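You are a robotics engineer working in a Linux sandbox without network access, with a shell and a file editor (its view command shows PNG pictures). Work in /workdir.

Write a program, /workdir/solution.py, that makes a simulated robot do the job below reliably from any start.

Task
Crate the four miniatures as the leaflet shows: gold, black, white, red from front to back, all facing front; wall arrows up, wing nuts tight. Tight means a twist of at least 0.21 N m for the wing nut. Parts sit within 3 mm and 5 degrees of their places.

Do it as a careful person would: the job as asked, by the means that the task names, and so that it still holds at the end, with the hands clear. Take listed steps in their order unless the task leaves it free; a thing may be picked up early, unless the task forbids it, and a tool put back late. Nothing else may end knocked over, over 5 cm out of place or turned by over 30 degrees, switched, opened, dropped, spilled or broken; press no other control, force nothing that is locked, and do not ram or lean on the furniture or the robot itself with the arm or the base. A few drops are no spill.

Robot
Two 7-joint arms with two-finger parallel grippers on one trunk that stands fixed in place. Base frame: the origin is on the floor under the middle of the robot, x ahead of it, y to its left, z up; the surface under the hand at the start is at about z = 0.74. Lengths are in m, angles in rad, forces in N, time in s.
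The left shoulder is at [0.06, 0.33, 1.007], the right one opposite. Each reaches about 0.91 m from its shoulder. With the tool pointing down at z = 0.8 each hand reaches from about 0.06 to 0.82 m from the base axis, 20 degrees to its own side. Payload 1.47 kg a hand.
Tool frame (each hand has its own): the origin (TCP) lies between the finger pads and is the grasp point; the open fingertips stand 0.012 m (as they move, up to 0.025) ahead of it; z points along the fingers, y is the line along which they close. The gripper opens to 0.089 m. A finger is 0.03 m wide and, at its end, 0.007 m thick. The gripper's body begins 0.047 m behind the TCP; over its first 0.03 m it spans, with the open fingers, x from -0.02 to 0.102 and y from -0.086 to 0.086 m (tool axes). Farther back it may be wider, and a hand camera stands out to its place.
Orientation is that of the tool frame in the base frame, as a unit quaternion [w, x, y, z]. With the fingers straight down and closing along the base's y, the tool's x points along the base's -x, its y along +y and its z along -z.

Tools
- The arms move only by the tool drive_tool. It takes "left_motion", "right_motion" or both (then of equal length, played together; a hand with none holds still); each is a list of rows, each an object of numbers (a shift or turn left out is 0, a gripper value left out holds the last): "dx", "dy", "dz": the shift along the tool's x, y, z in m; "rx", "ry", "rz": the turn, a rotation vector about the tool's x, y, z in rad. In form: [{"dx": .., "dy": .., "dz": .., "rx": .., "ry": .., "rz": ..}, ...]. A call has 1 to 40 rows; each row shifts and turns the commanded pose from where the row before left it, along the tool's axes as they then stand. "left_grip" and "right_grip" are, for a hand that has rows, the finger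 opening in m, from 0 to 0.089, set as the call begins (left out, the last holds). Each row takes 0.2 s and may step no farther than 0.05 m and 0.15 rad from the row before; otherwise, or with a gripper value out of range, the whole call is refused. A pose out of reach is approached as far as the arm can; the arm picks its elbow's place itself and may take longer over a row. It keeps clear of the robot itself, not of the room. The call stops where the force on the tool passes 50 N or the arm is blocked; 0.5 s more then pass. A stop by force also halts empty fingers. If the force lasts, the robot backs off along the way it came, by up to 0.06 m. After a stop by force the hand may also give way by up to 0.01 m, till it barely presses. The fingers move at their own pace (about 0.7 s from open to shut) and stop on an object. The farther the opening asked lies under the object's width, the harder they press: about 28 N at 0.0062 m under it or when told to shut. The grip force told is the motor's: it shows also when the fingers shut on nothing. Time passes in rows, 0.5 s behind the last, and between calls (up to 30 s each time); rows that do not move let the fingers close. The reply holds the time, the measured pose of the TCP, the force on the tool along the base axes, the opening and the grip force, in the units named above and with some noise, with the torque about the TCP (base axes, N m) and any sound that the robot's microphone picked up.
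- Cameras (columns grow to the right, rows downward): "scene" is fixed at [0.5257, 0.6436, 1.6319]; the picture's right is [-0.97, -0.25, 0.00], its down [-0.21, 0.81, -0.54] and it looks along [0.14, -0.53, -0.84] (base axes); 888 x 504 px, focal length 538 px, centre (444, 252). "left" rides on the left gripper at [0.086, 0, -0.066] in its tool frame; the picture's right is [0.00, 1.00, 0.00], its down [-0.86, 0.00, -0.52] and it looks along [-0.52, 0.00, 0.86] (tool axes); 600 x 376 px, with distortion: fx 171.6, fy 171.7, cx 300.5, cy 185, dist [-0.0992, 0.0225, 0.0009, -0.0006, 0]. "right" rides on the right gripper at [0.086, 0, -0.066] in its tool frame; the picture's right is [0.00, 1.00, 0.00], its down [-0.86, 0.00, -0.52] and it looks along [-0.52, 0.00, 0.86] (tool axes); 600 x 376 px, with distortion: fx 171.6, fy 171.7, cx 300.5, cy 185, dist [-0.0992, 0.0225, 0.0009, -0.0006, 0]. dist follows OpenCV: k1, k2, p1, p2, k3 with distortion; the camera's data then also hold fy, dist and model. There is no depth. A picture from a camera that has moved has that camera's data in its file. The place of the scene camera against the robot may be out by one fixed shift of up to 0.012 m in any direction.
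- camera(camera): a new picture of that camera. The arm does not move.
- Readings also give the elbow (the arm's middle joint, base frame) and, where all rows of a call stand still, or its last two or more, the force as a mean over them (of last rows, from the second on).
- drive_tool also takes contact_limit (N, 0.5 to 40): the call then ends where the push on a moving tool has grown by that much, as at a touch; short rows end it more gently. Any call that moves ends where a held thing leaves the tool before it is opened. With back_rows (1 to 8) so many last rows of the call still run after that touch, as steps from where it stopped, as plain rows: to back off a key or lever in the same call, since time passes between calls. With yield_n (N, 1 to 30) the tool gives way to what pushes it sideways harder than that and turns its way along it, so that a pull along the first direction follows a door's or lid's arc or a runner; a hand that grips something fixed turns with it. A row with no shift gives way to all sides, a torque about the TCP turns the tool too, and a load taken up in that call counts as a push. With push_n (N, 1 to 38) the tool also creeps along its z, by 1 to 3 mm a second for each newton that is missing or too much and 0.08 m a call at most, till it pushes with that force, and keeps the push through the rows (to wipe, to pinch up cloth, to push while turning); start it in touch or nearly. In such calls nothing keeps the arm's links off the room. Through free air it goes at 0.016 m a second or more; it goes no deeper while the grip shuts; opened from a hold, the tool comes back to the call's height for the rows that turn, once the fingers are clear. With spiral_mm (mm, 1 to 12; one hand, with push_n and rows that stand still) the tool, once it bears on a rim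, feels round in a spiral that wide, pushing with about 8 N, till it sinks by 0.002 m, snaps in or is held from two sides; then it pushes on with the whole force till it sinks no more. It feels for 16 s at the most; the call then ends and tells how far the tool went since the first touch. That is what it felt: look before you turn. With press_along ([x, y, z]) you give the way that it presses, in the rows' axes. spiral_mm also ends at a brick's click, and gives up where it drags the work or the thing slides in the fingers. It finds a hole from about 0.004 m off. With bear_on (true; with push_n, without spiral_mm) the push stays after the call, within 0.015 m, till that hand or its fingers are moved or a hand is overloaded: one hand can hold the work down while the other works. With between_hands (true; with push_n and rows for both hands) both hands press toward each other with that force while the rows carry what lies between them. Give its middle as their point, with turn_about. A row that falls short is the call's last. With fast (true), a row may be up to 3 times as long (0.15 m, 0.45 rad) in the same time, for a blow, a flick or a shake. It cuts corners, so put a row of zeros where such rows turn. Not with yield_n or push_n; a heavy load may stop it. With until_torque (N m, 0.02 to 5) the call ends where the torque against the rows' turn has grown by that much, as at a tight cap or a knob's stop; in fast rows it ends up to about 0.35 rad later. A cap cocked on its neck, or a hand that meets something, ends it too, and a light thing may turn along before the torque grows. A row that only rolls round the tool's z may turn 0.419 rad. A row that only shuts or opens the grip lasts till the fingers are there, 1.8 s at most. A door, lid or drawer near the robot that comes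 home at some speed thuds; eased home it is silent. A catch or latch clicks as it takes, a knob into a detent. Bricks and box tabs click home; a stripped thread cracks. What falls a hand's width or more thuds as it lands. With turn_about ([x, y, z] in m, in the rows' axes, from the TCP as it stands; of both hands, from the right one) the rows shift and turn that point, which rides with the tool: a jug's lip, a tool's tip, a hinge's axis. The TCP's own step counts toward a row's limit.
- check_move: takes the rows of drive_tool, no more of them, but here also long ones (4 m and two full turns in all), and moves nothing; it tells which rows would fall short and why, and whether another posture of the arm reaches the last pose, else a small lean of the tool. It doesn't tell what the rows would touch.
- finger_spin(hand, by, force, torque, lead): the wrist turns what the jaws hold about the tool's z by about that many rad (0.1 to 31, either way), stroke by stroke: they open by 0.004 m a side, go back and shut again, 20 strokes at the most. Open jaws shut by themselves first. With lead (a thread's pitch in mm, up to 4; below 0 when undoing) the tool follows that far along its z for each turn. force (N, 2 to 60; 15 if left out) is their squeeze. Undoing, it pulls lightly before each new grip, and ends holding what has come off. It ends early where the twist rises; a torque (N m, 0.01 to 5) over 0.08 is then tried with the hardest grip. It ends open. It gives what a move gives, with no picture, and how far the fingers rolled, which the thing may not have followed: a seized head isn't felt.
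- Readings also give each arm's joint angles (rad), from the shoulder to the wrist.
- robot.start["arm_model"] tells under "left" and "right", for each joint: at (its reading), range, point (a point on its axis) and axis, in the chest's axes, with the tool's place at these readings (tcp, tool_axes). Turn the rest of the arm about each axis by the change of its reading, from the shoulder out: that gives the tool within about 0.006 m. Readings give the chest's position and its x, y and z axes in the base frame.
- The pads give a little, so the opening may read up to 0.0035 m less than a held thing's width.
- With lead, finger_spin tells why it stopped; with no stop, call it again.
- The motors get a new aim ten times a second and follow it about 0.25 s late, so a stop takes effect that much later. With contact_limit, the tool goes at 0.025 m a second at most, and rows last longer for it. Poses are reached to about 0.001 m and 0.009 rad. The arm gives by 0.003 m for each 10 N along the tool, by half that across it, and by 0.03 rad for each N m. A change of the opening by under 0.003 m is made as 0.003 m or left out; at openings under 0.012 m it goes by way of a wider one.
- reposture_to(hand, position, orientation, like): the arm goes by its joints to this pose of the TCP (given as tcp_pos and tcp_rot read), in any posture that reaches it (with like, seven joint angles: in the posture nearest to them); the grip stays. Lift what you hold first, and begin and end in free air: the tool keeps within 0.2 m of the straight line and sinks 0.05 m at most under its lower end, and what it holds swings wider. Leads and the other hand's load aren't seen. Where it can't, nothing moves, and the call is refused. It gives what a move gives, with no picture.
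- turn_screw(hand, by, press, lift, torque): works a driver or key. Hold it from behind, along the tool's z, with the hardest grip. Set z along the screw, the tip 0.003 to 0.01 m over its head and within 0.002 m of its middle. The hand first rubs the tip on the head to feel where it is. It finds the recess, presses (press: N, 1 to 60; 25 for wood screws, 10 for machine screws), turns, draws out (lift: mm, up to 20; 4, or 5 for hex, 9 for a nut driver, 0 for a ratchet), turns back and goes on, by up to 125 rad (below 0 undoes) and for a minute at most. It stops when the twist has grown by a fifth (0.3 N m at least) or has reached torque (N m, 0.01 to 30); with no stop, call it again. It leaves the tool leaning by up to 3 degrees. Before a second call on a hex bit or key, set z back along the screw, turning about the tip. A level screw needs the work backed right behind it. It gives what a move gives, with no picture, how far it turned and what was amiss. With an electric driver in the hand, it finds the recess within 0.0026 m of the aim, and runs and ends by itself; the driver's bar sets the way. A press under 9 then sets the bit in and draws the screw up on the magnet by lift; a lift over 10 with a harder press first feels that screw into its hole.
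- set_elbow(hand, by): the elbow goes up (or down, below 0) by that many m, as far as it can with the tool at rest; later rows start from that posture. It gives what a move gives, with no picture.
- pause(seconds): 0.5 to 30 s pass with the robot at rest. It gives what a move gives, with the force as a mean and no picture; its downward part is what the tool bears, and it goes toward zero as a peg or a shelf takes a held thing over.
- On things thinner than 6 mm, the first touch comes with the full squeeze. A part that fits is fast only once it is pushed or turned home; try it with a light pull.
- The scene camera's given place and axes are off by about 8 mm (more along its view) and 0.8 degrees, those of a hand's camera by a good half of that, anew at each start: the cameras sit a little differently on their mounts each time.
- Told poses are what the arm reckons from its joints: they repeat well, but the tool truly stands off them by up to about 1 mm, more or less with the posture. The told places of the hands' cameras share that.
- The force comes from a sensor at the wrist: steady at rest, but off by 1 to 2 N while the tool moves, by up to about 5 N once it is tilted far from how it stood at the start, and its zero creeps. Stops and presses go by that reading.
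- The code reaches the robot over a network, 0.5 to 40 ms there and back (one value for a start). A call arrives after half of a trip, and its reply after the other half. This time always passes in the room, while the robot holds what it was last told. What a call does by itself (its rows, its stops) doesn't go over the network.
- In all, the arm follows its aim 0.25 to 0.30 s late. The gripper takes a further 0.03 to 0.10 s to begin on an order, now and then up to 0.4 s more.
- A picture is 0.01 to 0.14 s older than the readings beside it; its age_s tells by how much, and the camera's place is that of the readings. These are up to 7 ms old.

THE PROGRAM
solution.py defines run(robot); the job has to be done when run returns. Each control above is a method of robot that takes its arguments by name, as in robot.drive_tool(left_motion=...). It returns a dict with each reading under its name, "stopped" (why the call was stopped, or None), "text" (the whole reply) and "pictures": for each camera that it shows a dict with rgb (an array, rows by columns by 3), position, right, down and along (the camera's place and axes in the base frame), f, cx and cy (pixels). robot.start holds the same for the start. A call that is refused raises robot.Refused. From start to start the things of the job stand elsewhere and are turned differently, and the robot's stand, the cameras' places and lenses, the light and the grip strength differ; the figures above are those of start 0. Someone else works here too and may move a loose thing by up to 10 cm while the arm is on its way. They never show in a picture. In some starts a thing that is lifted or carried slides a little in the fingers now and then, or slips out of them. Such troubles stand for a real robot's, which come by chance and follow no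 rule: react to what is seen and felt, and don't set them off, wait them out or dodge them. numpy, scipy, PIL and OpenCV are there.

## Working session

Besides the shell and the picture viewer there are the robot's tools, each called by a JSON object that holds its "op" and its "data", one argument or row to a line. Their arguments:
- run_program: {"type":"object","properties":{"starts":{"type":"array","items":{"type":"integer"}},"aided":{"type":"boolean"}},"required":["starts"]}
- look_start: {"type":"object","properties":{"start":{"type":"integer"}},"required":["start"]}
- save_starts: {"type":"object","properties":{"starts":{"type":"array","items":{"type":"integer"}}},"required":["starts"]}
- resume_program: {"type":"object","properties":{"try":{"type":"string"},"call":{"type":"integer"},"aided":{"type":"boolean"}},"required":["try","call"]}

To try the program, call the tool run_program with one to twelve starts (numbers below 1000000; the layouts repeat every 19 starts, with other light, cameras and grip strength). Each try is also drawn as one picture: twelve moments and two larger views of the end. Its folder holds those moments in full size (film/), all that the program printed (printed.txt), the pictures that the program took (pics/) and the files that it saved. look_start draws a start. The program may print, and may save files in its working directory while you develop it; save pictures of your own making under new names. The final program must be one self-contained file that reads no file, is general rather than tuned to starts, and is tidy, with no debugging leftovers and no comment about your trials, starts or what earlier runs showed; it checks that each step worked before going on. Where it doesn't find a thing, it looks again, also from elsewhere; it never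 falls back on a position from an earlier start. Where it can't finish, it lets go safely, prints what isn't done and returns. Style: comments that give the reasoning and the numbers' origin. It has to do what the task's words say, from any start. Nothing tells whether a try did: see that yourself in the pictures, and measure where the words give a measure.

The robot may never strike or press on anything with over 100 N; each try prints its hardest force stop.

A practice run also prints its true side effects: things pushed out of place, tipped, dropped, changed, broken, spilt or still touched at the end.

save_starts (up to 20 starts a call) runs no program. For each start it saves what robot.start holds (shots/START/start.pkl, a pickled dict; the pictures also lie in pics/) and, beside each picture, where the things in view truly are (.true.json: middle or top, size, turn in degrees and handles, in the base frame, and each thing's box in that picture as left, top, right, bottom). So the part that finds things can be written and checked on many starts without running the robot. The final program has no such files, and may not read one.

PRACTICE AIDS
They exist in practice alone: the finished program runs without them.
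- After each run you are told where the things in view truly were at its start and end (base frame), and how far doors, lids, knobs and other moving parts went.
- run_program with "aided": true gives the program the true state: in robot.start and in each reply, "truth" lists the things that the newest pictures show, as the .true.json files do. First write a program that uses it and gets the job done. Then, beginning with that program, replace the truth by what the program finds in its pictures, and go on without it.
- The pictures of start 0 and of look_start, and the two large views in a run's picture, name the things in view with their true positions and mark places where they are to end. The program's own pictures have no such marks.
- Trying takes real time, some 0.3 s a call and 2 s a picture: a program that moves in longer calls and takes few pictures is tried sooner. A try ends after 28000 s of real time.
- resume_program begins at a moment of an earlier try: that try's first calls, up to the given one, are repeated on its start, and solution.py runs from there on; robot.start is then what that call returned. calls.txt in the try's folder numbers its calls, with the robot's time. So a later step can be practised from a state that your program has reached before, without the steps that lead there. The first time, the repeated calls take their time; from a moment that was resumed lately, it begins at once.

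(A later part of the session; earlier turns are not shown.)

View /workdir/v/b.png

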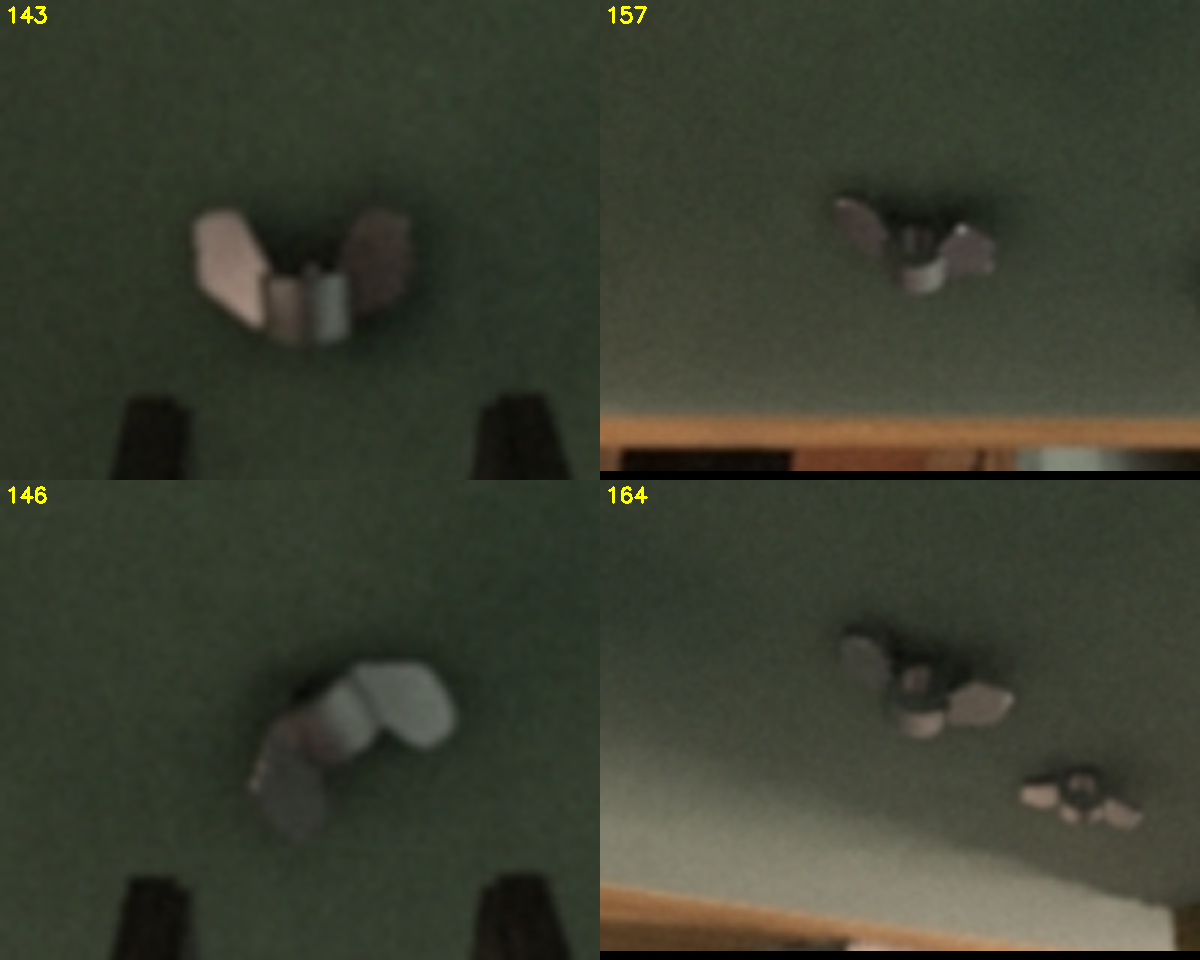

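View /workdir/v/a.png

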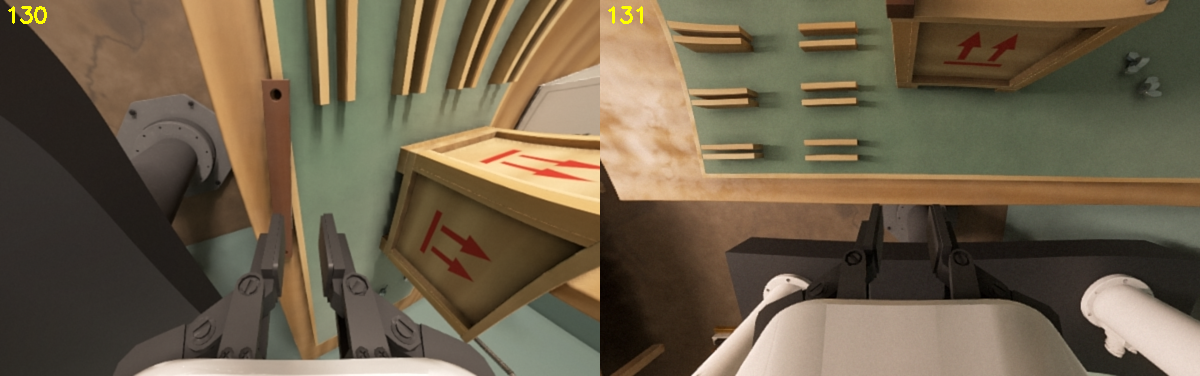

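```bash
cd /workdir && ls && wc -l src/*.py && cat src/10_geometry.py src/20_shapes.py
```

```text
__pycache__
ba.py
build.sh
cache_0.pkl
cache_1.pkl
cache_10.pkl
cache_11.pkl
cache_13.pkl
cache_14.pkl
cache_15.pkl
cache_16.pkl
cache_17.pkl
cache_18.pkl
cache_2.pkl
cache_3.pkl
cache_4.pkl
cache_5.pkl
cache_6.pkl
cache_7.pkl
cache_8.pkl
cache_9.pkl
cal.pkl
dev.py
geo.py
kin.py
lg.sh
met.py
pics
runs
shots
solution.py
src
start0
sub.py
t1.py
t10.py
t11.py
t12.py
t13.py
t14.py
t15.py
t16.py
t17.py
t18.py
t19.py
t2.py
t20.py
t21.py
t22.py
t23.py
t24.py
t3.py
t4.py
t5.py
t6.py
t7.py
t8.py
t9.py
util.py
v
    82 src/10_geometry.py
   236 src/20_shapes.py
   212 src/30_fit.py
   210 src/40_arm.py
   330 src/50_find.py
   224 src/60_plan.py
   207 src/70_job.py
   346 src/80_handle.py
   226 src/90_pack.py
    11 src/x1.py
    11 src/x10.py
    34 src/x11.py
    30 src/x12.py
    21 src/x12b.py
    11 src/x13.py
    10 src/x14.py
    12 src/x2.py
    17 src/x3.py
    19 src/x4.py
    20 src/x5.py
    19 src/x6.py
    20 src/x7.py
    31 src/x8.py
     5 src/x9.py
    79 src/x_base.py
    27 src/x_dev.py
  2450 total
"""Crates four framed miniatures as the leaflet shows.

Leaflet order: black combs, miniatures, blue combs, walls, lid, battens, wing nuts.

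Every part has a small solid model.  The hand cameras are calibrated against the
crate and their own fingers, and a part's pose comes from fitting its model's edges
to the pictures: where it lies, how it sits in the fingers, and where it ended up.
The crate stands loose and slides under about 2 N, so it is measured anew before
each placement and parts are lowered by feel.

Lengths are in m; sizes of parts are written in mm and were measured from rectified
close-ups.  A pose is a 4x4 matrix.
"""
import collections
import copy
import functools
import itertools

import cv2
import numpy as np
from scipy.spatial import ConvexHull
from scipy.spatial.transform import Rotation

MM = 0.001
DEG = np.pi / 180


# ------------------------------------------------------------------ poses

def shift(x=0.0, y=0.0, z=0.0):
    pose = np.eye(4)
    pose[:3, 3] = x, y, z
    return pose


def turn(x=0.0, y=0.0, z=0.0):
    """The pose that turns by this rotation vector."""
    pose = np.eye(4)
    pose[:3, :3] = cv2.Rodrigues(np.array([x, y, z], float))[0]
    return pose


def nudge(six):
    """Three shifts and a rotation vector as a pose."""
    return shift(*six[:3]) @ turn(*six[3:])


def as_six(pose):
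    return np.r_[pose[:3, 3], Rotation.from_matrix(pose[:3, :3]).as_rotvec()]


def inverse(pose):
    back = np.eye(4)
    back[:3, :3] = pose[:3, :3].T
    back[:3, 3] = -pose[:3, 3] @ pose[:3, :3]
    return back


def apply(pose, points):
    return np.asarray(points, float) @ pose[:3, :3].T + pose[:3, 3]


def flat(x, y, z, yaw):
    return shift(x, y, z) @ turn(z=yaw)


def yaw_of(pose):
    return np.arctan2(pose[1, 0], pose[0, 0])


def wrap(angle):
    return (angle + np.pi) % (2 * np.pi) - np.pi


def gap(a, b):
    """Distance and angle between two poses."""
    six = as_six(inverse(a) @ b)
    return np.linalg.norm(six[:3]), np.linalg.norm(six[3:])


def unit(vectors):
    return vectors / np.maximum(np.linalg.norm(vectors, axis=-1, keepdims=True), 1e-12)


# ------------------------------------------------------------------ solid models

class Solid:
    """A convex body: its face planes and its edges with the two faces that meet there."""

    def __init__(self, corners_mm, smooth=False, drawn=True):
        self.corners = np.array(corners_mm, float) * MM
        hull = ConvexHull(self.corners)
        self.planes = np.unique(hull.equations.round(7), axis=0)
        self.edges, self.drawn = [], drawn
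        for face, others in enumerate(hull.neighbors):
            for k, other in enumerate(others):
                n1, n2 = hull.equations[face, :3], hull.equations[other, :3]
                if other > face and n1 @ n2 < 0.999:
                    a, b = self.corners[np.delete(hull.simplices[face], k)]
                    # A facet's edge on a round surface shows only as its outline.
                    self.edges.append((a, b, n1, n2, smooth and n1 @ n2 > 0.8))
        # Points along all edges, for finding collisions.
        self.skin = np.vstack([np.linspace(a, b, 2 + int(min(np.linalg.norm(b - a) / (5 * MM), 60)))
                               for a, b, *_ in self.edges[::3 if smooth else 1]])


def box(xs, ys, zs, **options):
    return Solid(list(itertools.product(xs, ys, zs)), **options)


def slab(outline_xz, ys, **options):
    return Solid([(x, y, z) for x, z in outline_xz for y in ys], **options)


def rod(x, y, radius, zs):
    angles = np.arange(20) * np.pi / 10
    return Solid([(x + radius * np.cos(a), y + radius * np.sin(a), z) for a in angles for z in zs],
                 smooth=True)


def ring(x, y, z, radius, up=1):
    """The rim of a hole in a level face, as edges."""
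    rim = [np.array([x + radius * np.cos(a), y + radius * np.sin(a), z]) * MM
           for a in np.arange(13) * np.pi / 6]
    normal = np.array([0.0, 0.0, up])
    return [(a, b, normal, normal, False) for a, b in zip(rim, rim[1:])]


def line(a, b, normal):
    """A border between two colours on a flat face, as an edge."""
    normal = np.array(normal, float)
    return [(np.array(a) * MM, np.array(b) * MM, normal, normal, False)]


class Shape:
    """Solids and marks, with points sampled along all edges that can show."""

    def __init__(self, solids, marks=(), spacing=3.0):
        self.solids = solids
        most = max(len(s.planes) for s in solids)
        self.planes = np.array([np.pad(s.planes, ((0, most - len(s.planes)), (0, 0)), "edge")
                                for s in solids])
        self.low = np.array([s.corners.min(0) for s in solids])
        self.high = np.array([s.corners.max(0) for s in solids])
        self.corners = np.vstack([s.corners for s in solids])
        self.skin = np.vstack([s.skin for s in solids])
        self.bounds = np.array([self.low.min(0), self.high.max(0)])
        edges, rows = [e for s in solids if s.drawn for e in s.edges] + list(marks), []
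        for number, (a, b, n1, n2, outline) in enumerate(edges):
            count = int(np.ceil(np.linalg.norm(b - a) / (spacing * MM)))
            rows += [np.r_[a + (b - a) * (i + 0.5) / count, unit(b - a), n1, n2, outline, number]
                     for i in range(count)]
        rows = np.array(rows).reshape(-1, 14)
        # Where solids join, an edge is left only if they don't continue each other's faces:
        # of the three free quadrants round it, none or two are filled.
        points, n1, n2 = rows[:, :3], rows[:, 6:9], rows[:, 9:12]
        out, side = unit(n1 + n2) * 0.2 * MM, unit(n1 - n2) * 0.2 * MM
        filled = [self.clearance(points + d, MM) < 0 for d in (side - 0.3 * out, -side - 0.3 * out, out)]
        rows = rows[(np.sum(filled, axis=0) % 2 == 0) | (np.abs(n1 - n2).sum(1) == 0)]
        self.points, self.along, self.n1, self.n2 = (rows[:, k:k + 3] for k in (0, 3, 6, 9))
        self.outline_only, self.edge = rows[:, 12] > 0, rows[:, 13].astype(int)

    def clearance(self, points, far=0.1):
        """At least how far each point lies outside (below 0: inside), up to far."""
        found = np.full(len(points), far)
        near = np.nonzero(np.maximum(self.bounds[0] - points, points - self.bounds[1]).max(1) < far)[0]
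        apart = np.maximum(self.low - points[near, None], points[near, None] - self.high)
        point, solid = np.nonzero(apart.max(2) < far)
        planes = self.planes[solid]
        over = (np.einsum("npk,nk->np", planes[..., :3], points[near[point]]) + planes[..., 3]).max(1, initial=-1)
        boxed = np.linalg.norm(apart[point, solid].clip(0), axis=1)
        np.minimum.at(found, near[point], np.where(boxed > 0, np.maximum(over, boxed), over))
        return found

    def hides(self, eye, points, margin=-0.1 * MM):
        """Which of the points are hidden from the eye (both in the shape's own frame)."""
        rays = points - eye
        rays[np.abs(rays) < 1e-9] = 1e-9
        near = (self.low - abs(margin) - eye)[None] / rays[:, None]
        far = (self.high + abs(margin) - eye)[None] / rays[:, None]
        point, solid = np.nonzero(np.minimum(near, far).max(2).clip(0) < np.maximum(near, far).min(2).clip(None, 1))
        planes = self.planes[solid]
        start = planes[..., :3] @ eye + planes[..., 3] - margin
        slope = np.einsum("npk,nk->np", planes[..., :3], rays[point])
        cross = -start / np.where(np.abs(slope) < 1e-12, 1e-12, slope)
        enter = np.where(slope <= -1e-12, cross, 0).max(1, initial=0)
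        leave = np.where(slope > -1e-12, cross, 1).min(1, initial=1)
        hidden = np.zeros(len(points), bool)
        hidden[point[enter < leave]] = True
        return hidden


SIDES = (-1, 1)
CORNERS = list(itertools.product(SIDES, SIDES))

# Heights over the crate's feet, and places from its middle (mm); x runs front to back.
FLOOR, POST_TOP, STUD_TOP = 22.0, 134.0, 163.5
CHANNEL, GROOVE, STUD = 40.0, 76.5, 80.5
SLOTS = (-48.0, -16.0, 16.0, 48.0)
COMB_BACK, FRAME_HEIGHT, LID_THICK, BATTEN_THICK = 10.0, 90.0, 5.0, 12.0
NUT_BODY = 8.0


def crate_shape():
    solids = [box((-88, 88), (-88, 88), (12, FLOOR))]
    posts = (FLOOR, POST_TOP)
    for sx, sy in CORNERS:
        solids += [box((58 * sx, 88 * sx), (58 * sy, 88 * sy), (0, 12)),
                   box((73.6 * sx, 88 * sx), (73.6 * sy, 88 * sy), posts),
                   box((68 * sx, 73.6 * sx), (79.6 * sy, 88 * sy), posts),
                   box((79.6 * sx, 88 * sx), (68 * sy, 73.6 * sy), posts),
                   box((68 * sx, 73.4 * sx), (68 * sy, 73.4 * sy), posts),
                   rod(STUD * sx, STUD * sy, 3, (POST_TOP, STUD_TOP - 0.5)),
                   box((-60, 60), (CHANNEL * sy + 14.4 * sx, CHANNEL * sy + 19.4 * sx), (FLOOR, FLOOR + 5)),
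                   box((67.5 * sx, 72.5 * sx), (CHANNEL * sy - 13, CHANNEL * sy + 13), (FLOOR, FLOOR + 5))]
    return Shape(solids)


@functools.lru_cache(maxsize=None)
def comb_shape(kind, width=26):
    """A back with five teeth whose tips are chamfered by 2 mm toward the slots.
    It is of foam, and in a grip it narrows to the jaws' opening over its whole length."""
    def level(z):
        return z if kind == "black comb" else height - z

    height, ys = (26 if kind == "black comb" else 24), (-width / 2, width / 2)
    solids = [box((-66, 66), ys, (level(0), level(COMB_BACK)))]
    for middle in (-64, -32, 0, 32, 64):
        outline = [(np.clip(middle + side * half, -66, 66), level(z)) for side in SIDES
                   for half, z in ((9, COMB_BACK), (9, height - 3), (7, height))]
        solids.append(slab(outline, ys))
    return Shape(solids)


def frame_shape():
    """The picture faces -y.  On that side the moulding is rounded off; the back has a brown panel."""
    panel = [(-53, 6.6, 14), (53, 6.6, 14), (53, 6.6, 76), (-53, 6.6, 76)]
    return Shape([box((-66, 66), (-5.6, 6.6), (0, FRAME_HEIGHT)), box((-62, 62), (-6.5, -5.6), (4, 86), drawn=False)],
                 [e for k in range(4) for e in line(panel[k - 1], panel[k], (0, 1, 0))])


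def lid_shape():
    holes = [e for sx, sy in CORNERS for e in ring(STUD * sx, STUD * sy, LID_THICK, 4)]
    return Shape([box((-89, 89), (-89, 89), (0, LID_THICK)), box((-44, 44), (-10, 10), (LID_THICK, 28))], holes)


def batten_shape():
    holes = [e for side in SIDES for e in ring(STUD * side, 0, BATTEN_THICK, 3.8)]
    return Shape([box((-90, 90), (-9, 9), (0, BATTEN_THICK))], holes)


def nut_shape():
    wing = [(5.5, 1), (14.5, 7), (16, 16), (14.5, 18), (10, 18), (5, 8)]
    wings = [slab([(x * side, z) for x, z in wing], (-1.25, 1.25)) for side in SIDES]
    return Shape([rod(0, 0, 6.8, (0, NUT_BODY))] + wings, ring(0, 0, NUT_BODY, 3.2) + ring(0, 0, 0, 3.2, -1),
                 spacing=1.5)


# The board's frame lies in the middle of its green mat; the racks are pairs of cleats on it.
MAT, BOARD_RIM, BOARD_THICK = (156.7, 422.0), 8.0, 9.0
RACK_X, FRAME_RACK_Y, WALL_RACK_Y = (-120.0, -40.0, 40.0, 120.0), 185.0, 350.0


def board_shape():
    x1, y1 = np.add(MAT, BOARD_RIM)
    solids = [box((-x1, x1), (-y1, y1), (-BOARD_THICK, 0), drawn=False)]
    for x, side in itertools.product(RACK_X, SIDES):
        solids += [box((x + 7 * side, x + 15 * side), (FRAME_RACK_Y - 40, FRAME_RACK_Y + 40), (0, 13)),
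                   box((x + 3 * side, x + 11 * side), (WALL_RACK_Y - 45, WALL_RACK_Y + 45), (0, 19))]
    mat = [(MAT[0] * sx, MAT[1] * sy, 0) for sx, sy in ((-1, -1), (1, -1), (1, 1), (-1, 1))]
    return Shape(solids, [e for k in range(4) for e in line(mat[k - 1], mat[k], (0, 0, 1))], spacing=5.0)


# Each part's frame: origin under its middle, x along its length, y across the grip, z up.
SHAPES = {
    "board": board_shape(),
    "crate": crate_shape(),
    "black comb": comb_shape("black comb"),
    "blue comb": comb_shape("blue comb"),
    "miniature": frame_shape(),
    "wall": Shape([box((-73, 73), (-2.5, 2.5), (0, 112))]),
    "lid": lid_shape(),
    "batten": batten_shape(),
    "nut": nut_shape(),
}


def tip_reach(opening):
    """How far the fingertips stand ahead of the TCP: they swing on 55 mm links,
    which gives the stated 12 mm when open and 25 mm when nearly shut."""
    return np.sqrt(0.055 ** 2 - (opening / 2 - 0.009) ** 2) - 0.030


@functools.lru_cache(maxsize=None)
def gripper_at(half, tip, camera):
    solids = [Solid([(x * sx, y * sy, z) for sx, sy in CORNERS
                     for x, y, z in ((24, 52, -45), (40, 52, -160))], drawn=False)]
    if camera:      # with its stalk, and the block on the other side
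        solids += [slab(((75, -72), (96, -60), (108, -81), (87, -94)), (-13, 13), drawn=False),
                   slab(((30, -125), (30, -108), (75, -76), (80, -88)), (-5, 5), drawn=False),
                   box((-56, -25), (-22, 22), (-120, -78), drawn=False)]
    for side in SIDES:
        def out(*ys):
            return [side * (half + y) for y in ys]

        knuckle = (list(itertools.product((-16, 16), out(1, 16), (tip - 38, tip - 58)))
                   + list(itertools.product((-9, 9), out(max(42, 54 - half)), (tip - 64, tip - 84)))
                   + list(itertools.product((-16, 16), (side * 15, side * 35), (-50,))))
        solids += [box((-15, 15), out(0, 7), (tip - 38, tip)),
                   box((-12, 12), out(7, 13), (tip - 38, tip - 12), drawn=False),
                   Solid(knuckle, drawn=False)]
    return Shape(solids, spacing=2.0)


def gripper_shape(opening, camera=True):
    """The gripper in the tool's frame; only the pads' edges are sharp enough to fit."""
    opening = round(max(opening, 0.0) * 4000) / 4000
    return gripper_at(opening / 2 / MM, tip_reach(opening) / MM, camera)
```

```bash
cd /workdir && cat src/30_fit.py src/40_arm.py
```

```text
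# ------------------------------------------------------------------ fitting models to pictures

class Thing:
    """Something with a pose: a part in the base frame, or fixed to the tool of the hand
    that holds it.  A camera's mount is a thing without a shape."""

    def __init__(self, kind, pose, shape=None):
        self.kind, self.pose, self.hand = kind, pose, None
        self.shape = shape or SHAPES.get(kind)
        self.colour = self.boxed = self.box = None
        self.move = None        # the last move that was begun with it
        self.origin = None      # where it was last picked up
        self.seat = None        # once it is packed, its pose in the crate's frame
        self.vague = kind == "nut"      # it needs a closer look before it is grasped
        self.turns = 0.0        # how far a nut has been screwed on

    @property
    def middle(self):
        return apply(self.pose, self.shape.bounds.mean(0))

    @property
    def extent(self):
        """The lowest and highest corner of an upright box round it."""
        if self.boxed is not self.pose:
            corners = apply(self.pose, self.shape.corners)
            self.boxed, self.box = self.pose, (corners.min(0), corners.max(0))
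        return self.box


class View:
    """A hand camera's picture, with the tool's pose and the gripper as it then stood."""

    def __init__(self, picture, hand, mount, tool, opening):
        self.rgb = picture["rgb"].astype(np.float32)
        self.hand, self.mount, self.tool = hand, mount, tool
        self.likely = self.own = None
        self.watched = None     # the other hand's view of the same moment, if this one looks at its work
        self.focal = np.array([picture["f"], picture.get("fy", picture["f"])])
        # The told centre counts from the picture's corner, array indices from a pixel's middle.
        self.centre = np.array([picture["cx"], picture["cy"]]) - 0.5
        self.lens = np.array(picture.get("dist", np.zeros(5)), float)
        # Without the camera's own housing, which would hide everything.
        self.gripper = Thing("gripper", np.eye(4), gripper_shape(opening, camera=False))
        self.gripper.hand = hand

    @property
    def camera(self):
        return self.tool @ self.mount.pose

    def to_camera(self, thing, pose=None):
        pose = thing.pose if pose is None else pose
        if thing.hand == self.hand:
            return inverse(self.mount.pose) @ pose
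        return inverse(self.camera) @ (self.watched.tool @ pose if thing.hand else pose)

    def project(self, points):
        """Pixels of points in the camera's frame; those beside or behind it fall far outside."""
        depth = np.maximum(points[..., 2], 1e-4)
        x, y = (np.clip(points[..., k] / depth, -5, 5) for k in (0, 1))
        k1, k2, p1, p2, k3 = self.lens
        r2 = x * x + y * y
        radial = 1 + r2 * (k1 + r2 * (k2 + r2 * k3))
        bent = np.stack([x * radial + 2 * p1 * x * y + p2 * (r2 + 2 * x * x),
                         y * radial + p1 * (r2 + 2 * y * y) + 2 * p2 * x * y], -1)
        return bent * self.focal + self.centre

    def pixels(self, points):
        """Pixels of points in the base frame."""
        return self.project(apply(inverse(self.camera), points))

    def inside(self, pixels, border=4):
        return ((pixels >= border) & (pixels < np.array(self.rgb.shape[1::-1]) - border)).all(-1)

    def colours(self, pixels, image=None):
        image = self.rgb if image is None else image
        grid = pixels.astype(np.float32).reshape(len(pixels), -1, 2)
        found = cv2.remap(image, grid, None, cv2.INTER_LINEAR, borderMode=cv2.BORDER_REPLICATE)
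        return found.reshape(pixels.shape[:-1] + image.shape[2:])

    def hidden(self, points, things, but=None):
        """Which points (camera frame) lie behind a gripper or one of the things."""
        hidden = np.zeros(len(points), bool)
        for thing in [view.gripper for view in (self, self.watched) if view] + list(things):
            if thing.hand not in (None, self.hand) and not self.watched:
                continue
            back = inverse(self.to_camera(thing))
            # The gripper's model is rough, so it hides a little more than its size.
            margin = 1.5 * MM if thing.kind == "gripper" and thing is not but else -0.1 * MM
            hidden |= thing.shape.hides(back[:3, 3], apply(back, points), margin)
        return hidden

    def outline(self, thing, pose=None, grow=0):
        """A mask of the pixels that a thing covers."""
        mask, seen = np.zeros(self.rgb.shape[:2], np.uint8), self.to_camera(thing, pose)
        for solid in thing.shape.solids:
            points = apply(seen, solid.skin)
            points = points[np.hypot(points[:, 0], points[:, 1]) < 3 * points[:, 2]]
            if len(points) > 2:
                hull = cv2.convexHull(np.int32(self.project(points) * 16))
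                cv2.fillConvexPoly(mask, hull, 1, shift=4)
        return cv2.dilate(mask, np.ones((2 * grow + 1,) * 2, np.uint8)) > 0

    def covered(self, things):
        """A mask of the pixels that the gripper or one of the things covers."""
        if self.own is None:
            self.own = self.outline(self.gripper, grow=5)
        return np.any([self.own] + [self.outline(t, grow=1) for t in things], axis=0)

    def edge_points(self, thing, things):
        """The numbers of the thing's edge points that this picture shows."""
        shape, seen = thing.shape, self.to_camera(thing)
        sight = unit(inverse(seen)[:3, 3] - shape.points)
        f1, f2 = (sight * shape.n1).sum(1), (sight * shape.n2).sum(1)
        points = apply(seen, shape.points)
        shown = np.where(shape.outline_only, f1 * f2 < 0, np.maximum(f1, f2) > 0.05)
        shown &= self.inside(self.project(points)) & (np.abs((sight * shape.along).sum(1)) < 0.995)
        chosen = np.nonzero(shown)[0]
        others = [t for t in things if t is not thing] + [thing] * (thing is not self.gripper)
        return chosen[~self.hidden(points[chosen], others, but=thing)]


class Edges:
    """One thing's edge points in one picture, each with the colour steps found across it."""

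    STEP = 0.5      # px between the samples of a profile
    CHOICES = 4     # steps kept for each point

    def __init__(self, view, thing, things, reach):
        self.view, self.thing = view, thing
        shape, seen = thing.shape, view.to_camera(thing)
        chosen = view.edge_points(thing, things)
        here = view.project(apply(seen, shape.points[chosen]))
        ahead = view.project(apply(seen, shape.points[chosen] + 0.1 * MM * shape.along[chosen]))
        self.chosen, self.points, self.start = chosen, shape.points[chosen], here
        tangent = unit(ahead - here)
        self.normal = tangent[:, ::-1] * (1, -1)
        self.offsets = self.strength = np.zeros((0, self.CHOICES))
        if len(chosen):
            self.search(tangent, reach)

    def search(self, tangent, reach):
        across = np.arange(-reach - 1.5, reach + 1.6, self.STEP)
        grid = (self.start[:, None, None] + across[None, :, None, None] * self.normal[:, None, None]
                + np.array([-1.2, 0, 1.2])[None, None, :, None] * tangent[:, None, None])
        profile = self.view.colours(grid).mean(2)
        # The step over 2 px, as a share of the brightness there: shade then counts like light.
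        rise = np.linalg.norm(profile[:, 4:] - profile[:, :-4], axis=2)
        rise += np.linalg.norm(profile[:, 3:-1] - profile[:, 1:-3], axis=2)
        left, mid, right = rise[:, :-2], rise[:, 1:-1], rise[:, 2:]
        share = np.where((mid > left) & (mid >= right), mid, 0) / (profile[:, 3:-3].sum(2) + 90)
        best = np.argsort(-share, axis=1)[:, :self.CHOICES]
        left, mid, right, share = (np.take_along_axis(a, best, 1) for a in (left, mid, right, share))
        peak = 0.5 * (left - right) / np.minimum(left - 2 * mid + right, -1e-6)
        self.offsets = across[3:-3][best] + self.STEP * peak.clip(-0.5, 0.5)
        # Grain and wood figure give shares of about 0.02, true edges 0.05 to 0.5.
        self.strength = share ** 2 / (share ** 2 + 0.05 ** 2)

    def misfit(self, width):
        """Each point's distance (px) from its likeliest step, that step's weight, and
        how the distance changes as the point moves in the camera's frame."""
        points = apply(self.view.to_camera(self.thing), self.points)
        moved = self.view.project(points[:, None] + np.r_[np.zeros((1, 3)), 1e-5 * np.eye(3)])
        across = ((moved - self.start[:, None]) * self.normal[:, None]).sum(2)
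        errors = across[:, :1] - self.offsets
        weights = self.strength / (1 + (errors / width) ** 2) ** 2
        best = weights.argmax(1)[:, None]
        return (np.take_along_axis(errors, best, 1)[:, 0], np.take_along_axis(weights, best, 1)[:, 0],
                (across[:, 1:] - across[:, :1]) / 1e-5, points)


def fit(views, targets, free, things, reaches=(6, 3, 2)):
    """Moves the free things until the targets' edges lie on the pictures' colour steps.

    free maps each thing that may move to how far it is expected to (three shifts and three
    turns in its own frame; 0 holds one still).  things may hide edges.  reaches are the
    search widths (px) of the rounds.  Returns for each target the share of its shown edge
    points that found a step, and their number."""
    order = list(free)
    slack = np.concatenate([np.array(free[t], float) for t in order]) if order else np.zeros(0)
    loose = slack > 0
    first = [t.pose for t in order]
    for reach in reaches:
        groups = [Edges(view, target, things, reach) for view in views for target in targets
                  if target.kind != "gripper" or target is view.gripper]
        groups = [g for g in groups if len(g.points)]
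        for width in np.geomspace(reach, max(reach / 3, 0.8), 5 if order else 0):
            normal = np.diag(1 / slack[loose] ** 2)
            drift = np.concatenate([as_six(inverse(a) @ t.pose) for a, t in zip(first, order)])
            pull = drift[loose] / slack[loose] ** 2
            for group in groups:
                errors, weights, slope, points = group.misfit(width)
                rates = np.zeros((len(errors), len(slack)))
                for k, thing in enumerate(order):
                    if thing is group.thing:
                        own = slope @ group.view.to_camera(thing)[:3, :3]
                        rates[:, 6 * k:6 * k + 6] = np.c_[own, np.cross(group.points, own)]
                    elif thing is group.view.mount:
                        rates[:, 6 * k:6 * k + 6] = -np.c_[slope, np.cross(points, slope)]
                rates = rates[:, loose]
                normal += rates.T @ (rates * weights[:, None]) / width ** 2
                pull += rates.T @ (errors * weights) / width ** 2
            step = np.zeros(len(slack))
            step[loose] = -np.linalg.solve(normal, pull)
            for k, thing in enumerate(order):
                thing.pose = thing.pose @ nudge(step[6 * k:6 * k + 6])
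    support = []
    for target in targets:
        weights = np.concatenate([g.misfit(1.5)[1] for g in groups if g.thing is target] + [[]])
        support.append((weights.sum() / max(len(weights), 1), len(weights)))
    return support


# ------------------------------------------------------------------ the arms

# The hand camera's place on the tool as the robot tells it; calibration corrects it.
TOLD_MOUNT = shift(0.0864, 0, -0.066) @ turn(-0.426, -0.4256, 1.528)
OPEN = 0.089
ROW_KEYS = ("dx", "dy", "dz", "rx", "ry", "rz")


def pointing_down(point, yaw, lean=0.0):
    """A tool pose with the camera on the side that yaw names; lean lifts that side."""
    return flat(*point, yaw) @ turn(x=np.pi) @ turn(y=lean)


def between(a, b, share):
    """The pose that far along the straight way from a to b."""
    pose = a @ turn(*share * as_six(inverse(a) @ b)[3:])
    pose[:3, 3] = a[:3, 3] + share * (b[:3, 3] - a[:3, 3])
    return pose


class Linkage:
    """An arm's joints, from the robot's own arm model."""

    MOVING = [0, 1, 3, 4, 5, 6]     # the third joint stays at 0, which keeps the elbow upright
    STRAIGHTEST = 0.65              # the elbow is straight at 0.4 rad, and stiff to steer near it

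    def __init__(self, start, hand):
        model, chest = start["arm_model"][hand], np.array(start["chest axes"]).T
        self.at, self.range = np.array(model["at"]), np.array(model["range"])
        self.points = np.array(model["point"]) @ chest.T + start["chest position"]
        self.axes = unit(np.array(model["axis"]) @ chest.T)
        self.tool = np.eye(4)
        self.tool[:3, :3] = Rotation.from_matrix(chest @ np.array(model["tool_axes"]).T).as_matrix()
        self.tool[:3, 3] = chest @ model["tcp"] + start["chest position"]
        self.shoulder = self.points[1]
        # The wrist lies behind the TCP and beside the tool's axis, at most a stretched arm from the shoulder.
        wrist = apply(inverse(self.tool), self.points[5])
        self.behind, self.beside = wrist[2], np.hypot(*wrist[:2])
        self.stretch = np.linalg.norm(self.forward(self.STRAIGHTEST * np.eye(7)[3])[1][5] - self.shoulder)
        self.wrist_up = -np.sign(self.axes[6] @ self.tool[:3, 2])

    def forward(self, angles):
        """The tool's pose, and each joint's place and axis."""
        turned, moved = np.eye(3), np.zeros(3)
        points, axes = np.empty((7, 3)), np.empty((7, 3))
        for k, change in enumerate(angles - self.at):
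            points[k], axes[k] = turned @ self.points[k] + moved, turned @ self.axes[k]
            turned = turned @ cv2.Rodrigues(self.axes[k] * change)[0]
            moved = points[k] - turned @ self.points[k]
        pose = np.eye(4)
        pose[:3, :3], pose[:3, 3] = turned @ self.tool[:3, :3], turned @ self.tool[:3, 3] + moved
        return pose, points, axes

    def bulges(self, angles):
        """Balls (middle, radius) that cover the links; the elbow's motor stands out by 0.125 m."""
        _, points, axes = self.forward(angles)
        balls = [np.r_[points[joint] + share * (points[joint + 1] - points[joint]) + side * aside * axes[axis], radius]
                 for joint, share, axis, aside, radius in ((1, 0.0, 1, 0.03, 0.07), (1, 0.6, 1, 0.02, 0.06),
                                                           (3, 0.0, 3, 0.065, 0.06), (3, 0.35, 3, 0.05, 0.05),
                                                           (3, 0.7, 3, 0.01, 0.05), (5, 0.0, 5, 0.03, 0.052),
                                                           (5, 1.0, 5, 0.0, 0.045))
                 for side in SIDES]
        return np.array(balls + [np.r_[points[6] + up * axes[6] * self.wrist_up, 0.048] for up in (0.05, 0.1)])

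    def may_reach(self, pose):
        """A quick test: the tool doesn't point upward, and the wrist is within the stretched arm's length."""
        x, y, z = apply(inverse(pose), self.shoulder)
        return pose[2, 2] < -0.3 and np.hypot(np.hypot(x, y) - self.beside, z - self.behind) < self.stretch

    def solve(self, pose, near=None):
        """The elbow-up joint angles for a pose, or None where it lies beyond safe reach."""
        if not self.may_reach(pose):
            return None
        if near is None:
            x, y, _ = pose[:3, 3] - 0.2 * pose[:3, 2] - self.shoulder
            bearing, sense = np.arctan2(y, x), np.sign(self.axes[0, 2])
            roll = wrap(bearing - np.arctan2(pose[0, 1], -pose[1, 1]))
            angles = np.array([sense * bearing, 0.2, 0, 1.7, 0, 1.2, sense * roll])
        else:
            angles = near * [1, 1, 0, 1, 1, 1, 1]
        for _ in range(25):
            tool, points, axes = self.forward(angles)
            error = np.r_[pose[:3, 3] - tool[:3, 3], cv2.Rodrigues(pose[:3, :3] @ tool[:3, :3].T)[0].ravel()]
            if np.abs(error).max() < 2e-4:
                angles[6] = wrap(angles[6]) if near is None else angles[6]
                inside = (angles > self.range[:, 0] + 0.08) & (angles < self.range[:, 1] - 0.08)
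                # A straight wrist (0 rad) would make its neighbours spin.
                return angles if inside.all() and angles[3] > self.STRAIGHTEST and angles[5] > 0.15 else None
            rates = np.c_[np.cross(axes, tool[:3, 3] - points), axes][self.MOVING].T
            step = rates.T @ np.linalg.solve(rates @ rates.T + 1e-5 * np.eye(6), error)
            angles[self.MOVING] += step * min(1, 0.4 / np.abs(step).max())
        return None


class Arm:
    """One arm with its gripper and camera."""

    def __init__(self, robot, hand):
        self.robot, self.hand, self.reply = robot, hand, robot.start
        self.linkage = Linkage(robot.start, hand)
        self.mount = Thing("mount", TOLD_MOUNT)
        # The place told with a picture is the finer one; the plain readings lie up to 1 mm off it.
        self.offset = np.zeros(3)
        self.aim = self.pose
        self.held = self.other = None
        # Parked, the hand stands high on its own side, out of the other's way.
        self.side = np.sign(self.linkage.shoulder[1])
        self.park = self.linkage.solve(pointing_down((0.38, 0.36 * self.side, 1.07), max(self.side, 0) * 40 * DEG))
        self.parked, self.parked_hull = False, self.hull(self.park)

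    def hull(self, angles):
        """Balls (middle, radius) round the links, the gripper and what it holds."""
        hand = np.array([(0, 0, -0.03, 0.07), (0, 0, -0.11, 0.07), (0.08, 0, -0.08, 0.04)])
        if self.held:
            hand = np.vstack([hand, np.r_[self.held.middle, np.linalg.norm(np.diff(self.held.shape.bounds, axis=0)) / 2]])
        hand[:, :3] = apply(self.linkage.forward(angles)[0], hand[:, :3])
        return np.vstack([self.linkage.bulges(angles), hand])

    def read(self, name):
        return np.array(self.reply[f"{self.hand}_{name}"], float)

    @property
    def pose(self):
        pose = shift(*self.read("tcp_pos") + self.offset)
        pose[:3, :3] = Rotation.from_quat(np.roll(self.read("tcp_rot"), -1)).as_matrix()
        return pose

    @property
    def angles(self):
        return self.read("joint angles")

    @property
    def opening(self):
        return float(self.read("grip_width"))

    def drive(self, poses, opening=None, **options):
        """Leads the tool through the poses, one a row.  True if nothing stopped it."""
        for first in range(0, len(poses), 40):
            piece = poses[first:first + 40]
            rows = [dict(zip(ROW_KEYS, as_six(inverse(a) @ b).tolist()))
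                    for a, b in zip([self.aim] + piece, piece)]
            if opening is not None:
                options[f"{self.hand}_grip"] = float(np.clip(opening, 0, OPEN))
            self.reply = self.robot.drive_tool(**{f"{self.hand}_motion": rows}, **options)
            # Rows count from the last commanded pose, but after a stop from where the tool is.
            distance, angle = gap(piece[-1], self.pose)
            astray = self.reply["stopped"] or distance > 6 * MM or angle > 3 * DEG
            self.aim = self.pose if astray else piece[-1]
            if astray:
                return False
        return True

    def move(self, *goals, step=0.025, **options):
        """Straight moves, ending with two still rows, which give a steady force reading."""
        poses = [self.aim]
        for goal in goals:
            start = poses[-1]
            distance, angle = gap(start, goal)
            count = int(max(distance / step, angle / 0.1)) + 1
            poses += [between(start, goal, (k + 1) / count) for k in range(count)]
        return self.drive(poses[1:] + [poses[-1]] * 2, **options)

    def roll(self, angle, step=0.4, **options):
        """Turns the tool about its own z, clockwise as seen from the wrist."""
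        count = int(abs(angle) / step) + 1
        poses = [self.aim @ turn(z=angle * (k + 1) / count) for k in range(count)]
        return self.drive(poses + [poses[-1]] * 2, **options)

    def centre(self, goal):
        """Brings the tool to a pose as exactly as it goes: the joints settle in steps of about 1 mm,
        but are read finely.  Returns the shift of the aim that this took."""
        extra = np.zeros(3)
        for _ in range(5):
            if not self.move(shift(*extra) @ goal):
                break
            off = goal[:3, 3] - self.pose[:3, 3]
            if np.linalg.norm(off[:2]) < 0.3 * MM:
                break
            extra = (extra + 0.7 * off).clip(-1.5 * MM, 1.5 * MM)
        return shift(*extra)

    def swing(self, angles):
        """Goes to a posture by its joints.  Rows would let the elbow wander toward the room's wall."""
        goal = self.linkage.forward(angles)[0]
        quaternion = np.roll(Rotation.from_matrix(goal[:3, :3]).as_quat(), 1)
        try:
            self.reply = self.robot.reposture_to(hand=self.hand, position=(goal[:3, 3] - self.offset).tolist(),
                                                 orientation=quaternion.tolist(), like=angles.tolist())
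        except self.robot.Refused:
            return False
        arrived = not self.reply["stopped"] and gap(goal, self.pose)[0] < 6 * MM
        self.aim = goal if arrived else self.pose
        return arrived

    def grip(self, opening):
        self.drive([self.aim], opening)

    def look(self):
        return self.view(self.robot.camera(camera=self.hand)["pictures"][self.hand])

    def view(self, picture):
        camera = shift(*picture["position"])
        axes = np.array([picture[k] for k in ("right", "down", "along")]).T
        camera[:3, :3] = Rotation.from_matrix(axes).as_matrix()
        tool = camera @ inverse(TOLD_MOUNT)
        change = tool[:3, 3] - self.pose[:3, 3]
        self.offset, self.aim = self.offset + change, shift(*change) @ self.aim
        return View(picture, self.hand, self.mount, tool, self.opening)
```

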